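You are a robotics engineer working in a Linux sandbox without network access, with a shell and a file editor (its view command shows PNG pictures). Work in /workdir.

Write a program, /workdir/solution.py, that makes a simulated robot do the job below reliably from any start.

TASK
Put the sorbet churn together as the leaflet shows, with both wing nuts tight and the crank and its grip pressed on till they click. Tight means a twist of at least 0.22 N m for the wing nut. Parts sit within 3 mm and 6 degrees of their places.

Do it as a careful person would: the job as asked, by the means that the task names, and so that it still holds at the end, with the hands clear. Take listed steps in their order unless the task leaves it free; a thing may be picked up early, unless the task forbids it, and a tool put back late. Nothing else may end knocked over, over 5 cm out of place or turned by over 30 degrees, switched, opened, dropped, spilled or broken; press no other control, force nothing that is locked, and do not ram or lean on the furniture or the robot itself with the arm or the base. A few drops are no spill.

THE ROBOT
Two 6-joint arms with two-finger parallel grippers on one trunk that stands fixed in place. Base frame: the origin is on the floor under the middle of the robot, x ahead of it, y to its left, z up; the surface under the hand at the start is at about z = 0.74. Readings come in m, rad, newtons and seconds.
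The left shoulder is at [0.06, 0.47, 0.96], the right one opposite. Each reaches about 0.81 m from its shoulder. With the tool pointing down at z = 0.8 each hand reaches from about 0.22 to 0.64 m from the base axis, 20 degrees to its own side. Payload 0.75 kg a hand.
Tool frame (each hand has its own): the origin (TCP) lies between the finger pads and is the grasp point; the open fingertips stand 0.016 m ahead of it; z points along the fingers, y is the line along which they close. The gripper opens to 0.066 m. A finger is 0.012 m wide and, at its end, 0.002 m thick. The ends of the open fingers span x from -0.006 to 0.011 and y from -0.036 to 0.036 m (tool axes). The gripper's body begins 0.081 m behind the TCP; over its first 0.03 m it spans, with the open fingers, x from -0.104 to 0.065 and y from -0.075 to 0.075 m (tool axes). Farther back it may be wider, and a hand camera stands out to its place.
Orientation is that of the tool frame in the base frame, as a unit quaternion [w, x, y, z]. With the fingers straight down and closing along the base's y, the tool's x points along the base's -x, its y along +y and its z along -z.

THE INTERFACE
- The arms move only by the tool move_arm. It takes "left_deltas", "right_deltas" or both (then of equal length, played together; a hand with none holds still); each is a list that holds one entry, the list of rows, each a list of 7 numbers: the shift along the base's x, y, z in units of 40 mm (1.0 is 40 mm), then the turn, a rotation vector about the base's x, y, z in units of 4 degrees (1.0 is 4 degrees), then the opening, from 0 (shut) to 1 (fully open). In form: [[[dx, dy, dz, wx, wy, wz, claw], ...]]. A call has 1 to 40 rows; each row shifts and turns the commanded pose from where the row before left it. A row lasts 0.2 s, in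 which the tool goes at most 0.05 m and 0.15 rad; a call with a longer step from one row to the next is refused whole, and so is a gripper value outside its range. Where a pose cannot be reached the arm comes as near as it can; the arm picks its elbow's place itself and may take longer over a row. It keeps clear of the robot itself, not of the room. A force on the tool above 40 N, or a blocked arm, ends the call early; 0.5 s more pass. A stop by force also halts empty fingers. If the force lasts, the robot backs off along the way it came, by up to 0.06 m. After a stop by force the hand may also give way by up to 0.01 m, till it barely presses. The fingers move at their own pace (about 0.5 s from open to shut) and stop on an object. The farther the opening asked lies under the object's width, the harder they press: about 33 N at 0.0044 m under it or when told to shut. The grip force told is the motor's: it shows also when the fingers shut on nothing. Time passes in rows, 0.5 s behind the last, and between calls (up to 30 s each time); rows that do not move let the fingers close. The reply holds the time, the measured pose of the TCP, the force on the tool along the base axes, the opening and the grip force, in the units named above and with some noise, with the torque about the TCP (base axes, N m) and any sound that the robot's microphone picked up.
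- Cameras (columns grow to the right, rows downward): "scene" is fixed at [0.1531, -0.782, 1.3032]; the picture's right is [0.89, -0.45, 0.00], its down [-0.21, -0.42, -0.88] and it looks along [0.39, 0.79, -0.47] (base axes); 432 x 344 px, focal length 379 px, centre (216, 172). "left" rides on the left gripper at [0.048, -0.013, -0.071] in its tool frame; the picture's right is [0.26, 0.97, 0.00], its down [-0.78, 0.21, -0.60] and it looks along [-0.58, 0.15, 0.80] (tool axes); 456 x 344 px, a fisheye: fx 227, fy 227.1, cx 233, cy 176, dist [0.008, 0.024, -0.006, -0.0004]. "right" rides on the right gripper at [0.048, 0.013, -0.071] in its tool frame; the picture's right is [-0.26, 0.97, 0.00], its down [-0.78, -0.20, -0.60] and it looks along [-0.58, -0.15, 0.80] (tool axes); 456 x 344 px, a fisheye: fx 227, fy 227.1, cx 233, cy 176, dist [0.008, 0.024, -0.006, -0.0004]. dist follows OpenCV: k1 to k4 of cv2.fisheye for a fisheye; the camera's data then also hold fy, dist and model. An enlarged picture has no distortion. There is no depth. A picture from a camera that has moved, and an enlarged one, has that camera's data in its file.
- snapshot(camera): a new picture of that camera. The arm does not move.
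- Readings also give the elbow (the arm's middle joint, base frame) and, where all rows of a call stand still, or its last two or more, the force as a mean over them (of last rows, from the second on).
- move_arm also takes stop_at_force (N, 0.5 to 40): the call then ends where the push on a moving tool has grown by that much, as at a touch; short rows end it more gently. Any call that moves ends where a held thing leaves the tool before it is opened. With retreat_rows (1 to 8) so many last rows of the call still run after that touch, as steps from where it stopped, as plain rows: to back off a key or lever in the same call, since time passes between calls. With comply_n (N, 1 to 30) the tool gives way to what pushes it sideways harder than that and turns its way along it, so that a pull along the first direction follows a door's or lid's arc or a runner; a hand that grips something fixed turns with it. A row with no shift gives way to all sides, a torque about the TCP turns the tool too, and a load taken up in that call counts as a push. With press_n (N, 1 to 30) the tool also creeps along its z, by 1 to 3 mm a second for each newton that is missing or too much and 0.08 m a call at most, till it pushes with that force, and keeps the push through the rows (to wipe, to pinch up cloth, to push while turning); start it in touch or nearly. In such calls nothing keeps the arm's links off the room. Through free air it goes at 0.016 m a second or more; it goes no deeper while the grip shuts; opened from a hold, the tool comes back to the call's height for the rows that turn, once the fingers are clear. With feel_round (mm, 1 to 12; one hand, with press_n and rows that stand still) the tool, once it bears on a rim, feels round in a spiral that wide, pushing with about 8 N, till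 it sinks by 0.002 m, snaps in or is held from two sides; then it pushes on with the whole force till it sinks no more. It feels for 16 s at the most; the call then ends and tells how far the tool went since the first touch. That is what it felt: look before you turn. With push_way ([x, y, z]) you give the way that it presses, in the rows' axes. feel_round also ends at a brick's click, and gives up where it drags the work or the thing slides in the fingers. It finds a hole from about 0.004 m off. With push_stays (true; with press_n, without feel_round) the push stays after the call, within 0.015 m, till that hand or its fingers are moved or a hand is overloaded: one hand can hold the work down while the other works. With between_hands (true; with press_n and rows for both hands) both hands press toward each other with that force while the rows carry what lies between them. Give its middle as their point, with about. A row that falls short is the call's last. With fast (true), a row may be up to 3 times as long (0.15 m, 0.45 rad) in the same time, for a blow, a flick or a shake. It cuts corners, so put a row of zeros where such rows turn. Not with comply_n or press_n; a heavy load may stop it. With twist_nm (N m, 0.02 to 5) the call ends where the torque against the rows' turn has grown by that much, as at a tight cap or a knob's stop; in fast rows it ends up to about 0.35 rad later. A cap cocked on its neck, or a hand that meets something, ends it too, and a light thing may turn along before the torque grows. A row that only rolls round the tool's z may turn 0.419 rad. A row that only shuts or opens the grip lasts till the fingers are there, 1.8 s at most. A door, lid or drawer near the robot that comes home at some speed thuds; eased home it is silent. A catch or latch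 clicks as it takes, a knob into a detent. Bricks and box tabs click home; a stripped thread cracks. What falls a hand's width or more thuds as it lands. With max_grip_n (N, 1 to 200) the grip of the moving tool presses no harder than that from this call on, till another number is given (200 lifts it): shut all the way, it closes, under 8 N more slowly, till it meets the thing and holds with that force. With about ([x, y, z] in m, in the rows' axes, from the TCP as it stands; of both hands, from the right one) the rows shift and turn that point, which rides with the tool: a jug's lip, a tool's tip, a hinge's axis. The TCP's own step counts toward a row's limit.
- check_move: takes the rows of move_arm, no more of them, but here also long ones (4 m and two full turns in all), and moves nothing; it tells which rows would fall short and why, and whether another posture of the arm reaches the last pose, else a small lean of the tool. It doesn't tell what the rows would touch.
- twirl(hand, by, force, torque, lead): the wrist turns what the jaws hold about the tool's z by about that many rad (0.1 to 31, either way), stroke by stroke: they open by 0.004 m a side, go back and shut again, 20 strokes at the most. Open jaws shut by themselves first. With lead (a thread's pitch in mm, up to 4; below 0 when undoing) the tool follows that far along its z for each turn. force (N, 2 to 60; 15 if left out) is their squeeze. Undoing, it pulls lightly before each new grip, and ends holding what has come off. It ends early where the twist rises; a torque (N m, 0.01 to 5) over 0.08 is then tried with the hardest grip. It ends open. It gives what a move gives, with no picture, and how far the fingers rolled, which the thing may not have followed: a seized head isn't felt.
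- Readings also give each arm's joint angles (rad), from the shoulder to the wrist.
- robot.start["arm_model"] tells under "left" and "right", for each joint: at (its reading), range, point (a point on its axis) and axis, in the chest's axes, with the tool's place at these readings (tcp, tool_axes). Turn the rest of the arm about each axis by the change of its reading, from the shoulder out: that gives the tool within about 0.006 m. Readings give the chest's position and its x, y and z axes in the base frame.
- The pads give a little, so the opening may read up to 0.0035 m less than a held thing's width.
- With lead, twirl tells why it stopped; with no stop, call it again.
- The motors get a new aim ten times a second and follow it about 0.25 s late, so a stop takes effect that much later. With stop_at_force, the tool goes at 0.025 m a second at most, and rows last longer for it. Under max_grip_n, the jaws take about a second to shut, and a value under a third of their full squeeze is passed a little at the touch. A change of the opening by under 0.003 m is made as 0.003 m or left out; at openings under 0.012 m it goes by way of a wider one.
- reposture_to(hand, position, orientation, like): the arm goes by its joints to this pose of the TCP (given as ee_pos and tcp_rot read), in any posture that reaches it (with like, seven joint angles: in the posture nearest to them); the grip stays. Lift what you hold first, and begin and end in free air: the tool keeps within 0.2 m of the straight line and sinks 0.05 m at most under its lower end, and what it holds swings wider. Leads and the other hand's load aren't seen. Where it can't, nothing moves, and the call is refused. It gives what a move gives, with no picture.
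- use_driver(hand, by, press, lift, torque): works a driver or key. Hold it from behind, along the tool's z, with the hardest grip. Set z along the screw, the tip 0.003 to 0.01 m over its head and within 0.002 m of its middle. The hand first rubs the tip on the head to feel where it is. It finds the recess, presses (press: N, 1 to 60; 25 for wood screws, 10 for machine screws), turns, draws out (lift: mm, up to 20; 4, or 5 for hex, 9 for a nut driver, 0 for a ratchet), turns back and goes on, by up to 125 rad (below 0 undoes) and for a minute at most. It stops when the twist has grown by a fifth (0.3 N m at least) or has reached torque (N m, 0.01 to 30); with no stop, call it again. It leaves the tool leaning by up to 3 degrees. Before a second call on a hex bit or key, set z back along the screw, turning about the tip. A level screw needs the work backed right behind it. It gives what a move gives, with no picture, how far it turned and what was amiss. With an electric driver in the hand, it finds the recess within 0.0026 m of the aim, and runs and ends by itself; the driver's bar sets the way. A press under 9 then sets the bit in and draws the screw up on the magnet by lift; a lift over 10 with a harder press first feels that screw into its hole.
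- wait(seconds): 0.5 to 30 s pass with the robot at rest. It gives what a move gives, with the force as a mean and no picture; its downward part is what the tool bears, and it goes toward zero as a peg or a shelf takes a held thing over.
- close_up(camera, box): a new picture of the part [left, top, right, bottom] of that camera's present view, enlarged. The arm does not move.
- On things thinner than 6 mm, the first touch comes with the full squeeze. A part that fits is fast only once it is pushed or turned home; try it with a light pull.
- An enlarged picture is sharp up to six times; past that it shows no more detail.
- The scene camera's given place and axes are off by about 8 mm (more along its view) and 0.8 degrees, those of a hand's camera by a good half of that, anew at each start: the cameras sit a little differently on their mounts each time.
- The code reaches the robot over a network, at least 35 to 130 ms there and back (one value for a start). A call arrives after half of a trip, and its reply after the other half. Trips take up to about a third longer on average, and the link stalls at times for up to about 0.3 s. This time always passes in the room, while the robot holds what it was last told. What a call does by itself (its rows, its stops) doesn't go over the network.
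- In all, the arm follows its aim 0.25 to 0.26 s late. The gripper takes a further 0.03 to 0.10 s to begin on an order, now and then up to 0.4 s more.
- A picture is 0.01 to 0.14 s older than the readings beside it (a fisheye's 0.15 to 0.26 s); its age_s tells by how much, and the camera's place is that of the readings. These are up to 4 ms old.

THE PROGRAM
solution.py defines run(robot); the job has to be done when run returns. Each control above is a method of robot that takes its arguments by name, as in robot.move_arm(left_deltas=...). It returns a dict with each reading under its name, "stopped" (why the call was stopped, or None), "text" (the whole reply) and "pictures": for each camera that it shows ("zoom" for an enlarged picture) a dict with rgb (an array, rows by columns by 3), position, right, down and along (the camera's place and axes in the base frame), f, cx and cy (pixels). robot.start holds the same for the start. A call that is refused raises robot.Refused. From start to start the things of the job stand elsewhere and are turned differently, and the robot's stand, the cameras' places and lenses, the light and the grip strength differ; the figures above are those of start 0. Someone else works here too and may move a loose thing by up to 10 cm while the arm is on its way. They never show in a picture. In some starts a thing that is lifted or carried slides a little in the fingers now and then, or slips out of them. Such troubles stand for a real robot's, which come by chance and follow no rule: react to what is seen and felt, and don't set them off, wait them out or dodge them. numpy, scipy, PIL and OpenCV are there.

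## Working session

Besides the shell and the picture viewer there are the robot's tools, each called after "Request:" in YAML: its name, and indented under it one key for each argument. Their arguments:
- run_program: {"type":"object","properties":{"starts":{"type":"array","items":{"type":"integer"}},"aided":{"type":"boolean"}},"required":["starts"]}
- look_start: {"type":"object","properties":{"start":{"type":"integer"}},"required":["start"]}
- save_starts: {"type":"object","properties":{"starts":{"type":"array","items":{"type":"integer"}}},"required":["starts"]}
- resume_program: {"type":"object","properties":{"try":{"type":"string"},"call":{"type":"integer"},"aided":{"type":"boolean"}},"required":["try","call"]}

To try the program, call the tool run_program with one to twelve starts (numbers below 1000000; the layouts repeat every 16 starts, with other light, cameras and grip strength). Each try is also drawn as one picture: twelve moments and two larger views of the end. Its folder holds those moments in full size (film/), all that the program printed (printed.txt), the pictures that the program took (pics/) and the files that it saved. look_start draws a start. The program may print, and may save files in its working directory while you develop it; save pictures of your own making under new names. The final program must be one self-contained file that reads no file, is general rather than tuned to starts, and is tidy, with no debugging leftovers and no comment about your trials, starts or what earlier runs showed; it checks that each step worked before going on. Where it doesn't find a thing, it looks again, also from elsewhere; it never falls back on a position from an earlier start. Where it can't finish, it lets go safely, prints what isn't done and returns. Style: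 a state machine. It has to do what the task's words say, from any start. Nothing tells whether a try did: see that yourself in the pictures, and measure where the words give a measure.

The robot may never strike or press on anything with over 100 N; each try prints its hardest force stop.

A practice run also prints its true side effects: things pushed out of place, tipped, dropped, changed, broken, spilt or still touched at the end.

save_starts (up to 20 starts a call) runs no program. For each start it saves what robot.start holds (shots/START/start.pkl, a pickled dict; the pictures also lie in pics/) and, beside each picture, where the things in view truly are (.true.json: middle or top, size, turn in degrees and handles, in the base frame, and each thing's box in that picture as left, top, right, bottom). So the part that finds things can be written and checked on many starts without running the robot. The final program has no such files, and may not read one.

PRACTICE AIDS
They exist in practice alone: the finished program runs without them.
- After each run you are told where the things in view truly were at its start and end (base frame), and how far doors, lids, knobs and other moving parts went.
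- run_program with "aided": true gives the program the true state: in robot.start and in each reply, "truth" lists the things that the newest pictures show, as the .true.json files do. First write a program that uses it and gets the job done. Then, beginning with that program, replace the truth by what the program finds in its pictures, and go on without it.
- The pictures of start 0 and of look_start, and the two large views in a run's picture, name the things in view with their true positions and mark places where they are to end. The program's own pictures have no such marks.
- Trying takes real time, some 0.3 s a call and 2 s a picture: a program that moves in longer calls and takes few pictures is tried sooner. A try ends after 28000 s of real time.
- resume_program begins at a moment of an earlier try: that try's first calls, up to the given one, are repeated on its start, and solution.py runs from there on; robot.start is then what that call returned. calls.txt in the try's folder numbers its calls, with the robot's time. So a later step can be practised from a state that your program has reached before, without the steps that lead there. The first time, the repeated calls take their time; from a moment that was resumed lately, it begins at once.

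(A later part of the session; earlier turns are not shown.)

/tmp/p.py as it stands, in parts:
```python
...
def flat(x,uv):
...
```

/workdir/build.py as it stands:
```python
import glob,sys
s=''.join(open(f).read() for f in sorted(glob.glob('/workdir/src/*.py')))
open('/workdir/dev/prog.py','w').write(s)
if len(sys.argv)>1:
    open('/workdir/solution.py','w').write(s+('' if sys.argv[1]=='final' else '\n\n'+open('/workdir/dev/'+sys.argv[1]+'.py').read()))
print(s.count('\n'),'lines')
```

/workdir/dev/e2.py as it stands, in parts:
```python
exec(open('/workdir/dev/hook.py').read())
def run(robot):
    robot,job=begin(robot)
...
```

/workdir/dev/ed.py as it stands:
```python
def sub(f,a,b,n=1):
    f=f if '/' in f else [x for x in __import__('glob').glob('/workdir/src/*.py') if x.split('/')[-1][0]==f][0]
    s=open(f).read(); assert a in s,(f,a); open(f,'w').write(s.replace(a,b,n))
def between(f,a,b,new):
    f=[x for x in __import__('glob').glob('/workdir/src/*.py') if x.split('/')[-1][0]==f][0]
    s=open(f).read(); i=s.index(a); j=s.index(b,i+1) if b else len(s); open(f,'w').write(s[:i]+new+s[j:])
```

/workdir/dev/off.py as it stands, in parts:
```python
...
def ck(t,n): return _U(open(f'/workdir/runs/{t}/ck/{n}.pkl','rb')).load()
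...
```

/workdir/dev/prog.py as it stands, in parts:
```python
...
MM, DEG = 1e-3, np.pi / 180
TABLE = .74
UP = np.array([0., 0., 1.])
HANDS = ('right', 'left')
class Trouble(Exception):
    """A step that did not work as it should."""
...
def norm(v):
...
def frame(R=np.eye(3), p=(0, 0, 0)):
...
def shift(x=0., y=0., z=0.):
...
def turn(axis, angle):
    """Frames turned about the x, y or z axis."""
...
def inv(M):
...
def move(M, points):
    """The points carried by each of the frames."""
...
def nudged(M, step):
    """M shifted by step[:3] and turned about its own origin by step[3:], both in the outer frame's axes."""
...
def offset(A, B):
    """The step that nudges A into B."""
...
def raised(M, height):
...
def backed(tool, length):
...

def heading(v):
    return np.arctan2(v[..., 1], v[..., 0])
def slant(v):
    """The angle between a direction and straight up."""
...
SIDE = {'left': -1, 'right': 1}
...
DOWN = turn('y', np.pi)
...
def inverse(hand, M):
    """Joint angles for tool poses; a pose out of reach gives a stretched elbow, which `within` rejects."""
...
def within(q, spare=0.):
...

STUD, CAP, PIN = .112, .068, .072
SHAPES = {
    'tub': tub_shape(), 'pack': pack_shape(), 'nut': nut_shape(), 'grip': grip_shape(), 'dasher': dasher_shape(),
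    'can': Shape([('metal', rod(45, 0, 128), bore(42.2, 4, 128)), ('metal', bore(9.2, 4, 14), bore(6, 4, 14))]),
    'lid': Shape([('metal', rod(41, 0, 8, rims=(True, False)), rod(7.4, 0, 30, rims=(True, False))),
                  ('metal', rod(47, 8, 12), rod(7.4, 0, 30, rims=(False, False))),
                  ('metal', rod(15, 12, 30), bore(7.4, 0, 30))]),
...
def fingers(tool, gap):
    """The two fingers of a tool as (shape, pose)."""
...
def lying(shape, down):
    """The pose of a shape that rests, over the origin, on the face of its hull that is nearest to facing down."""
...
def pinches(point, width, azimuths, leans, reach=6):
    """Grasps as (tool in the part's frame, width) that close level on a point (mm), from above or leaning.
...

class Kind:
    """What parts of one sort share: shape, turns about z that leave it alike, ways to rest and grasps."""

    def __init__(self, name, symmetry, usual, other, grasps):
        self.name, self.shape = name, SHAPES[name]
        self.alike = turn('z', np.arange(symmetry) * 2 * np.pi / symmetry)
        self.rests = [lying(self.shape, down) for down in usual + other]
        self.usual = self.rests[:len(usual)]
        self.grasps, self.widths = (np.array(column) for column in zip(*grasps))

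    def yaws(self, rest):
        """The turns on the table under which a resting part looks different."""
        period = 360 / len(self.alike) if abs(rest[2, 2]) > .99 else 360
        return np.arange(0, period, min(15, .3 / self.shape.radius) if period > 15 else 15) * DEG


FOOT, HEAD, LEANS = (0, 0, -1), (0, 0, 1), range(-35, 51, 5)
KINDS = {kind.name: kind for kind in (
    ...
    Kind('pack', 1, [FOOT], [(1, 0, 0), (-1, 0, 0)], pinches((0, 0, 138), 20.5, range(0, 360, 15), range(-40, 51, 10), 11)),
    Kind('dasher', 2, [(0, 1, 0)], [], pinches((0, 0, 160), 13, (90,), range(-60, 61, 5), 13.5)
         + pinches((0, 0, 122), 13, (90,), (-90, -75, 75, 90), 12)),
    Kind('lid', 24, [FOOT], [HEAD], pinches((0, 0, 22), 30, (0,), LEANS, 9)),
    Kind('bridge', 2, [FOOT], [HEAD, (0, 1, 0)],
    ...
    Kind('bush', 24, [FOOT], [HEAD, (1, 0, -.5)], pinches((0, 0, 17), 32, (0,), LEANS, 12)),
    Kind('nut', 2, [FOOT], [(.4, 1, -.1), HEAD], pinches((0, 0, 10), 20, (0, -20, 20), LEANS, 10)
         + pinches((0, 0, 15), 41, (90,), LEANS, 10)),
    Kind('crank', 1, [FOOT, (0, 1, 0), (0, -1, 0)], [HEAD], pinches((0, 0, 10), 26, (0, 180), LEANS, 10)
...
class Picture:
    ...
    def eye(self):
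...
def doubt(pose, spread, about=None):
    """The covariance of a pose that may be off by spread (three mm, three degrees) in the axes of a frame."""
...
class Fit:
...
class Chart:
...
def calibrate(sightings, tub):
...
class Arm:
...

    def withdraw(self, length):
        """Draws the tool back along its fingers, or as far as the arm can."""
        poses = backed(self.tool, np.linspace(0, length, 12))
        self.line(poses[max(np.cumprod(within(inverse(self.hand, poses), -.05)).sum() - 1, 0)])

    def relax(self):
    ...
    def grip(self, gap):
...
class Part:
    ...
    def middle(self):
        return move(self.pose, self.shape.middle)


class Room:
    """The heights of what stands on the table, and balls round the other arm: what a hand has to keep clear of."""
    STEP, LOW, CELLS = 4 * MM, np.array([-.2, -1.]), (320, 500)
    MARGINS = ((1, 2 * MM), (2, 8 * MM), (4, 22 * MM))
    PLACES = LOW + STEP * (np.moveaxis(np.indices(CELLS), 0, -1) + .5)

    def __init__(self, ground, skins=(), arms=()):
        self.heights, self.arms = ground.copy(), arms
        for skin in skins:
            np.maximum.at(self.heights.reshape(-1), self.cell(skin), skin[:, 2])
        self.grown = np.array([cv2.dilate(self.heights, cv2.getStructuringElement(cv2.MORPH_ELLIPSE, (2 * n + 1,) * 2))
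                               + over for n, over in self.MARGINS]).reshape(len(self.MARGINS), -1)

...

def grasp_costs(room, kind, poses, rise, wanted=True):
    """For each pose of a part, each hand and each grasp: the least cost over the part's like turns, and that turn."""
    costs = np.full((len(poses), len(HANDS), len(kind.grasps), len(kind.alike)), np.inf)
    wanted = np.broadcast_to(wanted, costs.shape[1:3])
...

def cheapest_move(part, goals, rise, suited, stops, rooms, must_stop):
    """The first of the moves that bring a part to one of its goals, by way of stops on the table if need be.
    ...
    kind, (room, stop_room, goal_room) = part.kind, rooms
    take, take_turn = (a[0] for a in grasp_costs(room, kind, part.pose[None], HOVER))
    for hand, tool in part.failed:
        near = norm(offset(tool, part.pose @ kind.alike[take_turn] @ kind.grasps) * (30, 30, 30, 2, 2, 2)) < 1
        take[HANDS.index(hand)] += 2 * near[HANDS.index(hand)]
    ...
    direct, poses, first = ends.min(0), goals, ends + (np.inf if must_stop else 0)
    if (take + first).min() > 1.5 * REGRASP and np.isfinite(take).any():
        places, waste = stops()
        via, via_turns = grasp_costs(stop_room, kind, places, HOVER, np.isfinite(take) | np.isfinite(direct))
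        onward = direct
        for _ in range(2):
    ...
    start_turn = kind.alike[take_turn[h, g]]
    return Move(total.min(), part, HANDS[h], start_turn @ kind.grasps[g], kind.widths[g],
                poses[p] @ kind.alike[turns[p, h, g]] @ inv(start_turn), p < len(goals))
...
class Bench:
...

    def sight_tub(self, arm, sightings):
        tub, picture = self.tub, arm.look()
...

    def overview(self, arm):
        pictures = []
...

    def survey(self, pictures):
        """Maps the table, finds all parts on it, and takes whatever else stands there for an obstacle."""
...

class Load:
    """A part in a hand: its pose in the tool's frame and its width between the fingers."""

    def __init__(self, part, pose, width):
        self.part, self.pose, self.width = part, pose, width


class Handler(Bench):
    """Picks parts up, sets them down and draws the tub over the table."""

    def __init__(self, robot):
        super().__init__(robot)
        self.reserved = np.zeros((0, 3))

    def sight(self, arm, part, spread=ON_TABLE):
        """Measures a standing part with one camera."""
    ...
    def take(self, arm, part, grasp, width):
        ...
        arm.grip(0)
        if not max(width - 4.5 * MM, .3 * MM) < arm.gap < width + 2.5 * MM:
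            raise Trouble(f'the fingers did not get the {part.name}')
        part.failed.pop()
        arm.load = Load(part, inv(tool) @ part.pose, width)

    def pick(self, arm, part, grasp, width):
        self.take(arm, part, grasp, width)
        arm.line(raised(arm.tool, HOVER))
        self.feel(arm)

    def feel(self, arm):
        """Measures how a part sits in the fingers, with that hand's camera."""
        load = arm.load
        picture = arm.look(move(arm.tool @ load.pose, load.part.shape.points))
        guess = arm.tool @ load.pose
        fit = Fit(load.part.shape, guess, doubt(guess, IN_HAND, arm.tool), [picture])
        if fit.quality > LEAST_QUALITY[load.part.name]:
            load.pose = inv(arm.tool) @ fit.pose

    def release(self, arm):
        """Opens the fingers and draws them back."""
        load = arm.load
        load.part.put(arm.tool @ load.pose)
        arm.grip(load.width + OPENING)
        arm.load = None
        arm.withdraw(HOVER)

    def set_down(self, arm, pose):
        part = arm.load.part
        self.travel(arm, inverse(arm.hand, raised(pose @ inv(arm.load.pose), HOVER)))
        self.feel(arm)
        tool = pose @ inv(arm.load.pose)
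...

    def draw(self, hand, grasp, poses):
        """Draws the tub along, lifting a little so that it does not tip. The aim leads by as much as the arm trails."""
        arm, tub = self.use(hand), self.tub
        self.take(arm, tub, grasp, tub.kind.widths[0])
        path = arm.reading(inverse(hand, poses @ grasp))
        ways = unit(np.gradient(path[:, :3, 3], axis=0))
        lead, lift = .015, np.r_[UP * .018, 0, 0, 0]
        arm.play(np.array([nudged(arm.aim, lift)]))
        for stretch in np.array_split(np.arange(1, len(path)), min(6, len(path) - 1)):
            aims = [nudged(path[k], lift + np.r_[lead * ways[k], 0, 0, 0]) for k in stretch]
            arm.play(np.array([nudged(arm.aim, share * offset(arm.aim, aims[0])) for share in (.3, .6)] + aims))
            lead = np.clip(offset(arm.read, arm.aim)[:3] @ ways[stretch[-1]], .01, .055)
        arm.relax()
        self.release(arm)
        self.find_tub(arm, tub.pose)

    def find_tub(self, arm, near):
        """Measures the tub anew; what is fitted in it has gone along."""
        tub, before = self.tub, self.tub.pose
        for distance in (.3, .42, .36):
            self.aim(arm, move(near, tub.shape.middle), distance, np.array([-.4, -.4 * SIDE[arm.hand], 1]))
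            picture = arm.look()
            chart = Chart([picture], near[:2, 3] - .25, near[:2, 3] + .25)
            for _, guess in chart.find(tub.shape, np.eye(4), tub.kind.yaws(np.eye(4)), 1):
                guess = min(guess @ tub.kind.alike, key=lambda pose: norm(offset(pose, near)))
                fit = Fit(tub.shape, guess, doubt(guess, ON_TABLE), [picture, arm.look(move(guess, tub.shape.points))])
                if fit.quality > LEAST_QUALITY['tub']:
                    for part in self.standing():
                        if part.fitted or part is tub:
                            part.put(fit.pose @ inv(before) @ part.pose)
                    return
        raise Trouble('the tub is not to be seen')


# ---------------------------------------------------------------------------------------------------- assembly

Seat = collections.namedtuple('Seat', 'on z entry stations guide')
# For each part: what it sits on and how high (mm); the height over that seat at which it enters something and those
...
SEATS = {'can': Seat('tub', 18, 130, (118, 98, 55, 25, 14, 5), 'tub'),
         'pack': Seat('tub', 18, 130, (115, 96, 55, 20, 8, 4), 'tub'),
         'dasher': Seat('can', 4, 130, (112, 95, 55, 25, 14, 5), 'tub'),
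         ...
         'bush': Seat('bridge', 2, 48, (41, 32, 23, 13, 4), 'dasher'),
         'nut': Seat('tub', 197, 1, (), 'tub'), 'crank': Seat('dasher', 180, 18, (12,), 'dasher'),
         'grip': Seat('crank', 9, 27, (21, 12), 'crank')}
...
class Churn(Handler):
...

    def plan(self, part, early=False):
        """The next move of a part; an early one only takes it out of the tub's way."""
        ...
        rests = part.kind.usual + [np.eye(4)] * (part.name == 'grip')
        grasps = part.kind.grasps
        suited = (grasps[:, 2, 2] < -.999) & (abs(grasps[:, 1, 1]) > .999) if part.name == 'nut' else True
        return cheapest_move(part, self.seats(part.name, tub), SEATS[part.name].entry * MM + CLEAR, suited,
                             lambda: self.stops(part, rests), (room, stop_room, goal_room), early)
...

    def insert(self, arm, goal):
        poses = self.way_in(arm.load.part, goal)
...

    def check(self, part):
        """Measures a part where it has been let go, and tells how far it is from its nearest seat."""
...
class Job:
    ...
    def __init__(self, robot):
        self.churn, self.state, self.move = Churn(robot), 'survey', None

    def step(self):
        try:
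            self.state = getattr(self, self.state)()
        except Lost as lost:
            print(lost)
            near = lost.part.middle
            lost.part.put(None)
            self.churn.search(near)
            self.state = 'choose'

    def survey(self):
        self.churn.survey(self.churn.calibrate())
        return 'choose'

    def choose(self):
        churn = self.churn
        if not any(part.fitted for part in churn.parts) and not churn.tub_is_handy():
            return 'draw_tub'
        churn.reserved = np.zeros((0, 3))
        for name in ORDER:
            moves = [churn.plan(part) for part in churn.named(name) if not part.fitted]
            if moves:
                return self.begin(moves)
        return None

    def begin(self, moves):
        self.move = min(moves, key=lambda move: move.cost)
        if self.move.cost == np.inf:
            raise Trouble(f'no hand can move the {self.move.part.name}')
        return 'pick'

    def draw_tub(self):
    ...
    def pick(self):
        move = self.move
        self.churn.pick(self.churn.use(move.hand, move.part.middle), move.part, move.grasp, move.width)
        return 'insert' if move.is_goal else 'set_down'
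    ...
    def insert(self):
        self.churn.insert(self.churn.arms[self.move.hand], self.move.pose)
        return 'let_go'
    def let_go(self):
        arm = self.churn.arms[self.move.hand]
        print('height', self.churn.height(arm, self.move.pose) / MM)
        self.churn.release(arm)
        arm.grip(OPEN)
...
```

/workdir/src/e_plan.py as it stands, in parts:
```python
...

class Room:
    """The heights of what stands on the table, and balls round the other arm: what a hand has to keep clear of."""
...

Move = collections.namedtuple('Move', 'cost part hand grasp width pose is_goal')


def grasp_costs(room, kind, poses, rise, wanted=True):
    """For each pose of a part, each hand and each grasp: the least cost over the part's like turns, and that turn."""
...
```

```bash
cd /workdir; cat > /tmp/e.py <<'EOF'
exec(open('/workdir/dev/ed.py').read())
# dasher hangs
between('b',"    Kind('dasher'","    Kind('lid'","""    Kind('dasher', 2, [(0, 1, 0)], [], pinches((0, 0, NECK / MM), 13, (90,), range(-30, 31, 5), 13.5)),
""")
sub('b',"STUD, CAP, PIN = .112, .068, .072","STUD, CAP, PIN, NECK = .112, .068, .072, .168")
sub('e','''        return move(self.pose, self.shape.middle)

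''','''        return move(self.pose, self.shape.middle)

    @property
    def dangles(self):
        """A lying dasher is taken by its neck and left to swing upright in the fingers."""
        return self.name == 'dasher' and self.pose[2, 2] < .7

    @property
    def hung(self):
        """The pose that the part will have in a hand that takes it."""
        if not self.dangles:
            return self.pose
        return frame(p=move(self.pose, (0, 0, NECK))) @ turn('z', heading(self.pose[:, 0])) @ shift(z=-NECK)

''')
sub('e',"def cheapest_move(part, goals, rise, suited,","def cheapest_move(part, lift, goals, rise, suited,")
sub('e',"grasp_costs(room, kind, part.pose[None], HOVER))","grasp_costs(room, kind, part.hung[None], lift))")
sub('e',"offset(tool, part.pose @ kind.alike","offset(tool, part.hung @ kind.alike")
sub('e',"np.isfinite(take).any():","np.isfinite(take).any() and not part.dangles:")
sub('e',"HANDS[h], start_turn @ kind.grasps[g], kind.widths[g],","HANDS[h], inv(part.pose) @ part.hung @ start_turn @ kind.grasps[g], kind.widths[g],")
sub('d','''    def withdraw(self, length):
        """Draws the tool back along its fingers, or as far as the arm can."""
        poses = backed(self.tool, np.linspace(0, length, 12))
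        self.line(poses[max(np.cumprod(within(inverse(self.hand, poses), -.05)).sum() - 1, 0)])
''','''    def withdraw(self, length, way=None):
        """Draws the tool back along its fingers or along another way, as far as the arm can."""
        way = -self.tool[:3, 2] if way is None else way
        poses = frame(p=np.outer(np.linspace(0, length, 12), way)) @ self.tool
        reached = int(np.cumprod(within(inverse(self.hand, poses[1:]), -.1)).sum())
        if reached:
            self.line(poses[reached])
''')
between('g','class Load','class Handler','''class Load:
    """A part in a hand: its pose in the tool's frame and its width between the fingers."""

    def __init__(self, part, pose, width):
        self.part, self.pose, self.width = part, pose, width

    def fills(self, gap):
        return max(self.width - 4.5 * MM, .5 * MM) < gap < self.width + 2.5 * MM

    def swung(self, degrees):
        """The poses that the part has if it pivots between the finger pads."""
        return shift(z=.012) @ turn('y', np.array(degrees) * DEG) @ shift(z=-.012) @ self.pose


''')
between('g',"        if not max(width - 4.5","    def release",'''        load = Load(part, inv(tool) @ part.pose, width)
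        if not load.fills(arm.gap):
            raise Trouble(f'the fingers did not get the {part.name}')
        part.failed.pop()
        arm.load = load

    def pick(self, arm, part, grasp, width, lift):
        self.take(arm, part, grasp, width)
        arm.line(raised(arm.tool, lift))
        if part.dangles:
            for squeeze in (18, 12, 8, 5, 200):
                arm.play(np.array([arm.aim] * 5), max_grip_n=squeeze)
            arm.load.pose = max(arm.load.swung(range(-180, 180)), key=lambda pose: (arm.tool @ pose)[2, 2])
        self.feel(arm)

    def feel(self, arm):
        """Measures how a part sits in the fingers, with that hand's camera."""
        load, tool = arm.load, arm.tool
        picture = arm.look(move(tool @ load.swung((-10, 10)), load.part.shape.points).reshape(-1, 3))
        for angles in ((0,), range(-35, 36, 5)):
            fit = max((Fit(load.part.shape, guess, doubt(guess, IN_HAND, tool @ shift(z=.012)), [picture])
                       for guess in tool @ load.swung(angles)), key=lambda fit: fit.quality)
            if fit.quality > LEAST_QUALITY[load.part.name] + .1:
                break
        if fit.quality > LEAST_QUALITY[load.part.name]:
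            load.pose = inv(tool) @ fit.pose

''')
between('g','    def draw(self',None,'''    def draw(self, hand, grasp, poses):
        """Draws the tub along in short steps, lifting a little so that it does not tip."""
        arm, tub = self.use(hand), self.tub
        self.take(arm, tub, grasp, tub.kind.widths[0])
        arm.line(raised(arm.tool, .018))
        marks = list(poses @ grasp)
        for _ in range(110):
            step = arm.miss(marks[0]) * (1, 1, 0, 0, 0, 1)
            length = norm(step * (1, 1, 1, .1, .1, .1))
            if length > (.014 if len(marks) > 1 else .006):
                arm.line(nudged(arm.tool, step * min(1, .014 / length)))
            elif len(marks) > 1:
                marks.pop(0)
            else:
                break
        arm.relax()
        self.release(arm)
        self.find_tub(arm)

    def find_tub(self, arm):
        """Measures the tub anew; what is fitted in it has gone along."""
        tub, before = self.tub, self.tub.pose
        near = shift(*before[:2, 3], TABLE) @ turn('z', heading(before[:, 0]))
        for distance in (.3, .42, .36):
            self.aim(arm, move(near, tub.shape.middle), distance, np.array([-.4, -.4 * SIDE[arm.hand], 1]))
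            picture = arm.look()
            chart = Chart([picture], near[:2, 3] - .25, near[:2, 3] + .25)
            fit = self.spot_tub(chart, tub.kind.yaws(np.eye(4)), ON_TABLE, [near])
            fit = Fit(tub.shape, fit.pose, doubt(fit.pose, ON_TABLE), [picture, arm.look(move(fit.pose, tub.shape.points))])
            if fit.quality > LEAST_QUALITY['tub']:
                pose = min(fit.pose @ tub.kind.alike, key=lambda pose: norm(offset(pose, near)))
                for part in self.standing():
                    if part.fitted or part is tub:
                        part.put(pose @ inv(before) @ part.pose)
                return
        raise Trouble('the tub is not to be seen')
''')
between('f','    def sight_tub','    def overview','''    def spot_tub(self, chart, yaws, spread, guesses=()):
        """The best rough fit of the tub in a chart. Its dividers look alike a quarter turn on; its posts do not."""
        found = [pose @ turn('z', k * np.pi / 2) for _, pose in chart.find(self.tub.shape, np.eye(4), yaws, 1) for k in (0, 1)]
        return max((Fit(self.tub.shape, guess, doubt(guess, spread), chart.pictures, coarse=6 * MM, fine=MM)
                    for guess in (*found, *guesses)), key=lambda fit: fit.quality, default=None)

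    def sight_tub(self, arm, sightings):
        tub, picture, wide = self.tub, arm.look(), (10, 10, 10, 3, 3, 5)
        if tub.pose is None:
            fit = self.spot_tub(Chart([picture], (.25, -.4), (.85, .4)), tub.kind.yaws(np.eye(4)), wide)
        else:
            fit = self.spot_tub(Chart([picture], tub.pose[:2, 3] - .19, tub.pose[:2, 3] + .19),
                                heading(tub.pose[:, 0]) + np.array([-6, 0, 6]) * DEG, wide)
        if fit is None or tub.pose is not None and fit.pose[:3, 0] @ tub.pose[:3, 0] < .9:
            return
        closer = arm.look(move(fit.pose, tub.shape.points))
        fit = Fit(tub.shape, fit.pose, doubt(fit.pose, wide), [picture, closer], coarse=1.5 * MM)
        if fit.quality > LEAST_QUALITY['tub']:
            axes = np.kron(np.eye(2), picture.pose[:3, :3])
            spread = axes.T @ (fit.covariance + doubt(fit.pose, (.5, .5, .5, .1, .1, .1), picture.pose)) @ axes
            sightings[arm.calibration].append(
                (arm.read, inv(picture.pose) @ fit.pose, np.linalg.cholesky(np.linalg.inv(spread)).T))
            tub.put(calibrate(sightings, flat(fit.pose if tub.pose is None else tub.pose)))

''')
sub('g',"near = shift(*before[:2, 3], TABLE) @ turn('z', heading(before[:, 0]))","near = flat(before)")
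sub('a','''def heading(v):''','''def flat(M):
    """The pose that stands upright on the table under M."""
    return shift(*M[:2, 3], TABLE) @ turn('z', heading(M[:, 0]))


def heading(v):''')
sub('h',"cheapest_move(part, self.seats","cheapest_move(part, self.lift(part), self.seats")
sub('h','''    def plan(self, part, early=False):''','''    def lift(self, part):
        """How far a part is lifted straight up when it is taken."""
        inside = norm(part.pose[:2, 3] - self.tub.pose[:2, 3]) < .13 and part.pose[2, 3] > TABLE + .012
        return SEATS[part.name].entry * MM + CLEAR if inside else NECK + .02 if part.dangles else HOVER

    def plan(self, part, early=False):''')
between('h','    def insert(','    def check(','''    def best_seat(self, arm):
        """The seat, or its like, that the hand reaches best with the part as it sits in the fingers."""
        load = arm.load
        goals = (self.seats(load.part.name, self.tub.pose)[:, None] @ load.part.kind.alike).reshape(-1, 4, 4)
        costs = self.room().cost(arm.hand, goals @ inv(load.pose), load.width + OPENING, SEATS[load.part.name].entry * MM + CLEAR)
        if costs.min() == np.inf:
            raise Trouble(f'the {load.part.name} cannot be brought to its place as it is held')
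        return goals[costs.argmin()]

    def insert(self, arm, goal):
        poses = self.way_in(arm.load.part, goal)
        self.line_up(arm, poses[0])
        for pose in poses[1:]:
            if self.height(arm, pose) > 0:
                self.sink(arm, pose)
        if arm.load.part.name == 'pack':
            arm.settle(poses[-1] @ inv(arm.load.pose), arm.load.pose[:3, 3], .4 * MM, 8)
        elif arm.load.part.name not in ('nut', 'crank', 'grip'):
            self.sink(arm, raised(goal, -2 * MM), 4 * MM)

''')
sub('h',"(115, 96, 55, 20, 8, 4)","(115, 96, 55, 20, 9, 3)")
sub('h',"'nut': Seat('tub', 197, 1, (), 'tub')","'nut': Seat('tub', 197, 1, (0,), 'tub')")
between('i','    def step(self):','    def survey(','''    def step(self):
        try:
            self.state = getattr(self, self.state)()
        except Trouble as trouble:
            print(f'{self.state}: {trouble}')
            self.trouble, self.mishaps = trouble, self.mishaps + 1
            self.state = 'recover' if self.mishaps < 6 else None

    def recover(self):
        churn = self.churn
        for arm in churn.arms.values():
            if arm.load and arm.load.fills(arm.gap):
                raise RuntimeError('held')
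            if arm.load or arm.claw == 0:
                if arm.load:
                    self.trouble = Lost(arm.load.part)
                    arm.load.part.put(arm.tool @ arm.load.pose)
                arm.load = None
                arm.grip(arm.gap + .03)
                arm.withdraw(HOVER)
        if isinstance(self.trouble, Lost):
            part = self.trouble.part
            if part is churn.tub:
                churn.find_tub(churn.use('right'))
            else:
                near = part.middle * (1, 1, 0) + UP * TABLE
                part.put(None)
                churn.search(near)
        return 'choose'

''')
sub('i',"Churn(robot), 'survey', None","Churn(robot), 'survey', None\n        self.trouble, self.mishaps = None, 0")
sub('i',"move.part, move.grasp, move.width)","move.part, move.grasp, move.width, self.churn.lift(move.part))")
sub('i',"        self.churn.insert(self.churn.arms[self.move.hand], self.move.pose)","""        arm = self.churn.arms[self.move.hand]
        self.move = self.move._replace(pose=self.churn.best_seat(arm))
        self.churn.insert(arm, self.move.pose)""")
EOF
python3 /tmp/e.py; cat > dev/cfg.py <<'EOF'
def stop(job): return job.state=='insert' and job.move.part.name=='nut'
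def prep(job): job.state='choose';job.mishaps=0
EOF
python3 build.py e2; echo "019_start2 433" > resume.txt
```

```text
1833 lines
```

Request:
resume_program:
  try: "019_start2"
  call: 433
  aided: true

```text
start 2: the program ran to its end; ended at 541 s after 0 calls; force stops 0; side effects: none; picture: runs/022_start2/film.png
truly, at the start (base frame, m): churn tub middle [0.518, 0.066, 0.839], turned -89.0 degrees; churn can middle [0.293, -0.095, 0.804], turned -162.0 degrees; cold pack middle [0.462, -0.13, 0.814], turned 93.0 degrees; cold pack middle [0.297, 0.035, 0.814], turned -94.0 degrees; cold pack middle [0.299, -0.192, 0.814], turned -5.0 degrees; cold pack middle [0.325, 0.171, 0.814], turned 135.0 degrees; dasher middle [0.511, 0.398, 0.747], turned -78.0 degrees; can lid middle [0.563, -0.179, 0.755], turned -173.0 degrees; churn bridge middle [0.482, 0.287, 0.749], turned -177.0 degrees; brass bush middle [0.361, -0.305, 0.751], turned -2.0 degrees; wing nut middle [0.487, -0.384, 0.751], turned -166.0 degrees; wing nut middle [0.551, -0.277, 0.751], turned 4.0 degrees; crank middle [0.477, -0.333, 0.751], turned 179.0 degrees; crank grip middle [0.618, -0.351, 0.754], turned -83.0 degrees
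truly, at the end (base frame, m): churn tub middle [0.377, -0.098, 0.839], turned -32.0 degrees; churn can middle [0.378, -0.098, 0.822], turned -163.0 degrees; cold pack middle [0.44, -0.084, 0.832], turned 104.0 degrees; cold pack middle [0.317, -0.112, 0.832], turned -77.0 degrees; cold pack middle [0.394, -0.157, 0.832], turned 14.0 degrees; cold pack middle [0.364, -0.036, 0.832], turned -169.0 degrees; dasher middle [0.511, 0.398, 0.747], turned -78.0 degrees; can lid middle [0.563, -0.179, 0.755], turned -173.0 degrees; churn bridge middle [0.482, 0.287, 0.749], turned -177.0 degrees; brass bush middle [0.361, -0.305, 0.751], turned -2.0 degrees; wing nut middle [0.487, -0.384, 0.751], turned -166.0 degrees; wing nut middle [0.551, -0.277, 0.751], turned 4.0 degrees; crank middle [0.477, -0.333, 0.751], turned 179.0 degrees; crank grip middle [0.618, -0.351, 0.754], turned -83.0 degrees; folded blue t-shirt middle [0.431, -0.555, 0.771], turned -89.0 degrees; folded blue t-shirt middle [0.43, -0.563, 0.75], turned -91.0 degrees
choose: no hand can move the dasher
choose: no hand can move the dasher
choose: no hand can move the dasher
choose: no hand can move the dasher
choose: no hand can move the dasher
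choose: no hand can move the dasher
```

```bash
cd /workdir; cat > /tmp/t.py <<'EOF'
exec(open('/workdir/dev/off.py').read())
job=ck('019_start2',433);b=job.churn;p=b.named('dasher')[0]
print(p.hung*1, b.lift(p))
room=b.room(p)
c,t=grasp_costs(room,p.kind,p.hung[None],b.lift(p));print(c)
c,t=grasp_costs(room,p.kind,b.seats('dasher',b.tub.pose),.146);print(c.min(0))
print(b.plan(p).cost)
EOF
python3 /tmp/t.py
```

```text
[[-0.2 -1.   0.   0.4]
 [ 1.  -0.2  0.   0.4]
 [ 0.   0.   1.   0.6]
 [ 0.   0.   0.   1. ]] 0.188
[[[inf inf inf inf inf inf inf inf inf inf inf inf inf]
  [0.8 0.5 0.3 0.2 0.1 0.  0.  0.1 0.3 0.4 0.6 0.8 1. ]]]
[[0.9 0.6 0.5 0.4 0.4 0.8 1.1 0.5 0.1 0.2 0.3 0.5 0.8]
 [inf inf inf inf inf inf inf inf inf inf inf inf inf]]
inf
```

```bash
cd /workdir; cat > /tmp/e.py <<'EOF'
exec(open('/workdir/dev/ed.py').read())
between('e','''    @property
    def dangles''','''class Room''','\n')
sub('e','''self.shape.middle)


class Room''','''self.shape.middle)


class Room''')
between('e','def grasp_costs',None,'''def grasp_costs(room, kind, grasps, poses, rise, wanted=True):
    """For each pose of a part, each hand and each grasp: the least cost over the part's like turns, and that turn."""
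    costs = np.full((len(poses), len(HANDS), len(grasps), len(kind.alike)), np.inf)
    wanted = np.broadcast_to(wanted, costs.shape[1:3])
    for (h, hand), width in itertools.product(enumerate(HANDS), np.unique(kind.widths)):
        g = np.flatnonzero(wanted[h] & (kind.widths == width))
        for k in np.array_split(np.arange(len(poses)), len(poses) * len(g) * len(kind.alike) // 20000 + 1):
            tools = poses[k, None, None] @ kind.alike @ grasps[g, None]
            level = (abs(tools[..., 2, 1]) < .25) & (tools[..., 2, 2] < -.3)
            cost = np.full(level.shape, np.inf)
            cost[level] = room.cost(hand, tools[level], width + OPENING, rise)
            costs[k[:, None], h, g] = cost
    return costs.min(-1), costs.argmin(-1)


def cheapest_move(part, lift, goals, rise, stops, rooms, must_stop):
    """The first of the moves that bring a part to one of its goals, by way of stops on the table if need be.

    The rooms are those round the part, the stops and the goals.
    """
    kind, (room, stop_room, goal_room) = part.kind, rooms
    take, take_turn = (a[0] for a in grasp_costs(room, kind, kind.grasps, part.pose[None], lift))
    for hand, tool in part.failed:
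        near = norm(offset(tool, part.pose @ kind.alike[take_turn] @ kind.grasps) * (30, 30, 30, 2, 2, 2)) < 1
        take[HANDS.index(hand)] += 2 * near[HANDS.index(hand)]
    ends, turns = grasp_costs(goal_room, kind, kind.carried, goals, rise, kind.fitting)
    direct, poses, first = ends.min(0), goals, ends + (np.inf if must_stop else 0)
    if (take + first).min() > 1.5 * REGRASP and np.isfinite(take).any():
        places, waste = stops()
        via, via_turns = grasp_costs(stop_room, kind, kind.grasps, places, lift if kind.swings.any() else HOVER,
                                     np.isfinite(take) | np.isfinite(direct))
        onward = direct
        for _ in range(2):
            stopping = np.where(kind.swings, np.inf, via) + (REGRASP + waste + (via + onward).min((1, 2)))[:, None, None]
            onward = np.minimum(direct, stopping.min(0, initial=np.inf))
        poses, first, turns = np.r_[goals, places], np.r_[first, stopping], np.r_[turns, via_turns]
    total = take + first
    p, h, g = np.unravel_index(total.argmin(), total.shape)
    start_turn = kind.alike[take_turn[h, g]]
    return Move(total.min(), part, HANDS[h], start_turn @ kind.grasps[g], kind.widths[g], kind.swings[g],
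                poses[p] @ kind.alike[turns[p, h, g]] @ inv(start_turn), p < len(goals))
''')
sub('e',"grasp width pose is_goal","grasp width swings pose is_goal")
between('b','class Kind','    def yaws','''class Kind:
    """What parts of one sort share: shape, turns about z that leave it alike, ways to rest and grasps.

    Rough grasps serve only to move it over the table. In a swinging grasp it pivots, and is carried in another.
    """

    def __init__(self, name, symmetry, usual, other, grasps, rough=(), swinging=((), ())):
        self.name, self.shape = name, SHAPES[name]
        self.alike = turn('z', np.arange(symmetry) * 2 * np.pi / symmetry)
        self.rests = [lying(self.shape, down) for down in usual + other]
        self.usual = self.rests[:len(usual)]
        self.grasps, self.widths = (np.array(column) for column in zip(*rough, *grasps, *swinging[0]))
        self.carried = np.array([grasp for grasp, _ in (*rough, *grasps, *swinging[1])])
        numbers = np.arange(len(self.grasps))
        self.fitting, self.swings = numbers >= len(rough), numbers >= len(rough) + len(grasps)

''')
between('b',"    Kind('dasher'","    Kind('lid'","""    Kind('dasher', 2, [(0, 1, 0)], [], pinches((0, 0, NECK / MM), 13, (90,), (-15, 0, 15), 13.5),
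         pinches((0, 0, 120), 13, (90,), np.r_[ASKEW + 90, ASKEW - 90], 13.5),
         [pinches((0, 0, NECK / MM), 13, (90,), np.r_[ASKEW + k, ASKEW - k], 13.5) for k in (90, 0)]),
""")
sub('b',"FOOT, HEAD, LEANS = (0, 0, -1), (0, 0, 1), range(-35, 51, 5)","FOOT, HEAD, LEANS, ASKEW = (0, 0, -1), (0, 0, 1), range(-35, 51, 5), np.arange(-30, 31, 5)")
sub('b',"""pinches((0, 0, 10), 20, (0, -20, 20), LEANS, 10)
         + pinches((0, 0, 15), 41, (90,), LEANS, 10)),""","""pinches((0, 0, 10), 20, (0,), (0,), 10),
         pinches((0, 0, 10), 20, (0, -20, 20), LEANS, 10) + pinches((0, 0, 15), 41, (90,), LEANS, 10)),""")
sub('h',"""        grasps = part.kind.grasps
        suited = (grasps[:, 2, 2] < -.999) & (abs(grasps[:, 1, 1]) > .999) if part.name == 'nut' else True
""","")
sub('h'," + CLEAR, suited,"," + CLEAR,")
sub('h',"NECK + .02 if part.dangles else HOVER","NECK + .02 if part.name == 'dasher' else HOVER")
sub('g',"""    def pick(self, arm, part, grasp, width, lift):
        self.take(arm, part, grasp, width)
        arm.line(raised(arm.tool, lift))
        if part.dangles:
""","""    def pick(self, arm, move, lift):
        \"\"\"Takes a part and lifts it; a part that is to swing upright does so in a slackened grip.\"\"\"
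        self.take(arm, move.part, move.grasp, move.width)
        arm.line(raised(arm.tool, lift))
        if move.swings:
""".replace('move','task'))
sub('i',"move.part, move.grasp, move.width, self.churn.lift","move, self.churn.lift")
EOF
python3 /tmp/e.py; python3 build.py e2; sed -n '/^class Part/,/^class Room/p' src/e_plan.py | tail -8
cat > /tmp/t.py <<'EOF'
exec(open('/workdir/dev/off.py').read())
Move.__new__.__defaults__=(None,)
job=ck('019_start2',433);b=job.churn;p=b.named('dasher')[0]
m=b.plan(p);print(m.cost,m.hand,m.swings,m.is_goal,m.pose[:3,3]*1e3,move(m.pose,(0,0,NECK))*1e3)
EOF
python3 /tmp/t.py; sed -i 's/^def run(robot):/Move.__new__.__defaults__=(None,)\ndef run(robot):/' dev/e2.py;python3 build.py e2
```

```text
1829 lines
            self.skin = np.r_[self.shape.from_above(pose, 3 * MM)[0], move(pose, self.shape.points)]

    @property
    def middle(self):
        return move(self.pose, self.shape.middle)


class Room:
inf right False True [377.7 -96.5 761.7] [377.2 -96.  929.7]
1829 lines
```

```bash
cd /workdir; cat >> /tmp/t.py <<'EOF'
places,w=b.stops(p,p.kind.usual);print(len(places),np.unique((move(places,p.shape.middle)[:,:2]*20).round()/20*1e3,axis=0).tolist())
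room=b.room(p)
via,_=grasp_costs(room,p.kind,p.kind.grasps,places,.188)
print(np.isfinite(via[:,0]).any(1).sum(),np.isfinite(via[:,1]).any(1).sum(),np.isfinite(via).any(2).all(1).sum())
via,_=grasp_costs(room,p.kind,p.kind.grasps,places,.055)
print(np.isfinite(via[:,0]).any(1).sum(),np.isfinite(via[:,1]).any(1).sum(),np.isfinite(via).any(2).all(1).sum())
r=b.room();im=np.dstack([np.clip((r.heights-TABLE)*900,0,255)]*3).astype(np.uint8);im[b.bare&(r.heights<TABLE+.001)]=(0,90,0)
for P in places: im.reshape(-1,3)[Room.cell(move(P,(0,0,NECK)))]=(0,0,255)
cv2.imwrite('/workdir/v/a.png',cv2.resize(im[60:290,60:420][::-1,::-1],None,fx=2,fy=2,interpolation=0))
EOF
python3 /tmp/t.py
```

```text
inf right False True [377.7 -96.5 761.7] [377.2 -96.  929.7]
187 [[300.0, -350.0], [300.0, -300.0], [300.0, 100.0], [300.0, 150.0], [300.0, 300.0], [300.0, 350.0], [350.0, -400.0], [350.0, -350.0], [350.0, 50.0], [350.0, 150.0], [350.0, 200.0], [350.0, 350.0], [350.0, 400.0], [400.0, -400.0], [400.0, -250.0], [400.0, 50.0], [400.0, 100.0], [400.0, 150.0], [400.0, 200.0], [400.0, 350.0], [400.0, 400.0], [450.0, 50.0], [450.0, 100.0], [450.0, 150.0], [450.0, 200.0], [450.0, 350.0], [450.0, 400.0], [500.0, -50.0], [500.0, -0.0], [500.0, 50.0], [500.0, 100.0], [500.0, 150.0], [500.0, 200.0], [500.0, 350.0], [500.0, 400.0], [550.0, -450.0], [550.0, -50.0], [550.0, 0.0], [550.0, 50.0], [550.0, 150.0], [550.0, 200.0], [550.0, 400.0], [600.0, -550.0], [600.0, -500.0], [600.0, -450.0], [600.0, -100.0], [600.0, -50.0], [600.0, 100.0], [600.0, 150.0], [600.0, 200.0], [600.0, 250.0], [600.0, 400.0], [650.0, -600.0], [650.0, -550.0], [650.0, -500.0], [650.0, 150.0], [650.0, 200.0], [700.0, -450.0], [700.0, 200.0]]
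27 111 0
28 113 0
```

View /workdir/v/a.png

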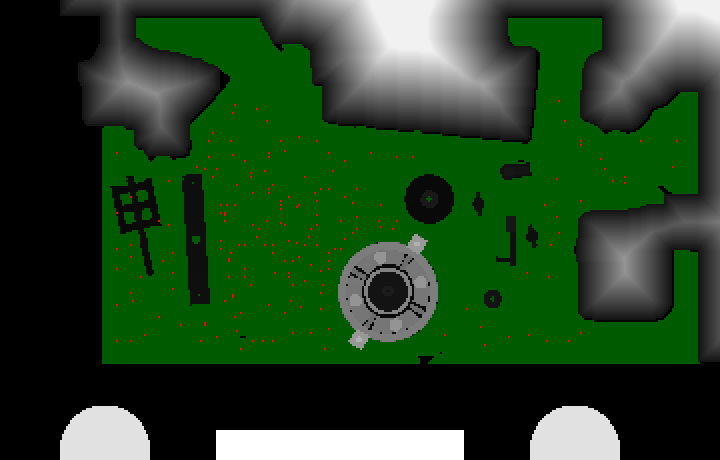

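```bash
cd /workdir; cat > /tmp/e.py <<'EOF'
exec(open('/workdir/dev/ed.py').read())
sub('e',"def grasp_costs(room, kind, grasps, poses,","def grasp_costs(room, kind, poses,")
sub('e',"len(HANDS), len(grasps), len(kind.alike)","len(HANDS), len(kind.grasps), len(kind.alike)")
sub('e',"kind.alike @ grasps[g, None]","kind.alike @ kind.grasps[g, None]")
sub('e',"(room, kind, kind.grasps, part.pose","(room, kind, part.pose")
sub('e',"""(goal_room, kind, kind.carried, goals, rise, kind.fitting)
""","""(goal_room, kind, goals, rise, kind.fitting)
    if kind.swings:
        ends[:] = ends.min(-1, keepdims=True)
""")
sub('e',"np.isfinite(take).any():","np.isfinite(take).any() and not kind.swings:")
between('e',"        via, via_turns =","        onward = direct","        via, via_turns = grasp_costs(stop_room, kind, places, HOVER, np.isfinite(take) | np.isfinite(direct))\n")
sub('e',"np.where(kind.swings, np.inf, via)","via")
sub('e',"kind.widths[g], kind.swings[g],","kind.widths[g],")
sub('e',"grasp width swings pose is_goal","grasp width pose is_goal")
between('b','class Kind','    def yaws','''class Kind:
    """What parts of one sort share: shape, turns about z that leave it alike, ways to rest and grasps.

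    Rough grasps serve only to move it over the table. A part that swings is left to hang upright in the fingers.
    """

    def __init__(self, name, symmetry, usual, other, grasps, rough=(), swings=False):
        self.name, self.shape, self.swings = name, SHAPES[name], swings
        self.alike = turn('z', np.arange(symmetry) * 2 * np.pi / symmetry)
        self.rests = [lying(self.shape, down) for down in usual + other]
        self.usual = self.rests[:len(usual)]
        self.grasps, self.widths = (np.array(column) for column in zip(*grasps, *rough))
        self.fitting = np.arange(len(self.grasps)) < len(grasps)

''')
between('b',"    Kind('dasher'","    Kind('lid'","""    Kind('dasher', 2, [(0, 1, 0)], [], pinches((0, 0, NECK / MM), 13, (90,), range(-130, 131, 5), 13.5), swings=True),
""")
sub('b',"FOOT, HEAD, LEANS, ASKEW = (0, 0, -1), (0, 0, 1), range(-35, 51, 5), np.arange(-30, 31, 5)","FOOT, HEAD, LEANS = (0, 0, -1), (0, 0, 1), range(-35, 51, 5)")
between('g','    def pick(','    def feel(','''    def pick(self, arm, part, grasp, width, lift):
        self.take(arm, part, grasp, width)
        arm.line(raised(arm.tool, lift))
        if part.kind.swings:
            self.dangle(arm)
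        self.feel(arm)

    @staticmethod
    def dangle(arm):
        """Slackens the grip by degrees, so that the part swings nearly upright, and tightens it again."""
        for squeeze in (18, 12, 8, 6, 4, 200):
            arm.play(np.array([arm.aim] * 5), max_grip_n=squeeze)
        arm.load.pose = max(arm.load.swung(range(-180, 180)), key=lambda pose: (arm.tool @ pose)[2, 2])

''')
sub('i',"move, self.churn.lift","move.part, move.grasp, move.width, self.churn.lift")
sub('h',"if part.name == 'dasher' else HOVER","if part.kind.swings else HOVER")
between('h','    def best_seat(','    def insert(','''    def best_seat(self, arm, holds):
        """The seat that the hand reaches best, and with which of the poses that the part may have in it; or None."""
        part = arm.load.part
        goals = (self.seats(part.name, self.tub.pose)[:, None] @ part.kind.alike).reshape(-1, 4, 4)
        tools = (goals[:, None] @ inv(holds)).reshape(-1, 4, 4)
        costs = self.room().cost(arm.hand, tools, arm.load.width + OPENING, SEATS[part.name].entry * MM + CLEAR)
        k = costs.argmin()
        return (goals[k // len(holds)], holds[k % len(holds)]) if costs[k] < np.inf else None

    def choose_seat(self, arm):
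        """The seat for the held part. A hanging part is left to swing anew till the hand can lean as it has to."""
        load = arm.load
        for extra in (12, 22, 4, None):
            choice = self.best_seat(arm, load.pose[None])
            if choice:
                return choice[0]
            choice = load.part.kind.swings and extra and self.best_seat(arm, load.swung(range(-90, 91, 5)))
            if not choice:
                raise Trouble(f'the {load.part.name} cannot be brought to its place as it is held')
            tool = raised(choice[0] @ inv(choice[1]), SEATS[load.part.name].entry * MM + CLEAR)
            lean = turn('y', extra * DEG * np.sign(-tool[2, 0]) * -1)
            self.watch(self.other(arm))
            self.travel(arm, inverse(arm.hand, tool @ shift(z=.012) @ lean @ shift(z=-.012)))
            self.dangle(arm)
            self.feel(arm)

'''.replace("np.sign(-tool[2, 0]) * -1","np.sign(tool[2, 0])"))
sub('i',"self.churn.best_seat(arm)","self.churn.choose_seat(arm)")
EOF
python3 /tmp/e.py; sed -i '/^Move.__new__/d' dev/e2.py; python3 build.py e2
cat > /tmp/t.py <<'EOF'
exec(open('/workdir/dev/off.py').read())
job=ck('019_start2',433);b=job.churn;p=b.named('dasher')[0]
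m=b.plan(p);print(m.cost,m.hand,m.is_goal,slant(-(p.pose@m.grasp)[:3,2])/DEG)
for a in (40,-40):
    tool=turn('y',a*DEG)@DOWN;print(slant(-(tool@turn('y',12*DEG*np.sign(tool[2,0])))[:3,2])/DEG)
EOF
python3 /tmp/t.py
```

```text
1847 lines
2.1006821014135135 left True 0.0529409474001631
52.00000000004475
52.00000000004478
```

Request:
resume_program:
  try: "019_start2"
  call: 433
  aided: true

```text
start 2: the program ran to its end; ended at 680 s after 105 calls; force stops 0; side effects: churn lid is still touched; picture: runs/023_start2/film.png
truly, at the start (base frame, m): churn tub middle [0.518, 0.066, 0.839], turned -89.0 degrees; churn can middle [0.293, -0.095, 0.804], turned -162.0 degrees; cold pack middle [0.462, -0.13, 0.814], turned 93.0 degrees; cold pack middle [0.297, 0.035, 0.814], turned -94.0 degrees; cold pack middle [0.299, -0.192, 0.814], turned -5.0 degrees; cold pack middle [0.325, 0.171, 0.814], turned 135.0 degrees; dasher middle [0.511, 0.398, 0.747], turned -78.0 degrees; can lid middle [0.563, -0.179, 0.755], turned -173.0 degrees; churn bridge middle [0.482, 0.287, 0.749], turned -177.0 degrees; brass bush middle [0.361, -0.305, 0.751], turned -2.0 degrees; wing nut middle [0.487, -0.384, 0.751], turned -166.0 degrees; wing nut middle [0.551, -0.277, 0.751], turned 4.0 degrees; crank middle [0.477, -0.333, 0.751], turned 179.0 degrees; crank grip middle [0.618, -0.351, 0.754], turned -83.0 degrees
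truly, at the end (base frame, m): churn tub middle [0.377, -0.098, 0.839], turned -32.0 degrees; churn can middle [0.378, -0.098, 0.822], turned -163.0 degrees; cold pack middle [0.44, -0.084, 0.832], turned 104.0 degrees; cold pack middle [0.317, -0.112, 0.832], turned -77.0 degrees; cold pack middle [0.394, -0.157, 0.832], turned 14.0 degrees; cold pack middle [0.364, -0.036, 0.832], turned -169.0 degrees; dasher middle [0.378, -0.098, 0.861], turned -166.0 degrees; can lid middle [0.378, -0.097, 0.986], turned -162.0 degrees; brass bush middle [0.361, -0.305, 0.751], turned -2.0 degrees; wing nut middle [0.487, -0.384, 0.751], turned -166.0 degrees; wing nut middle [0.551, -0.277, 0.751], turned 4.0 degrees; crank middle [0.477, -0.333, 0.751], turned 179.0 degrees; crank grip middle [0.618, -0.351, 0.754], turned -83.0 degrees; sorbet churn leaflet middle [0.786, -0.185, 0.873], turned -96.0 degrees
height 1.112809305663487
miss [ 1.5 -1.9  1.4 -0.9 -0.3 -0.3]
pick: the lid is not where it was
insert: the dasher is not where it was
CRASH recover RuntimeError('held') [('run', 1862), ('step', 1757), ('recover', 1767)]
```

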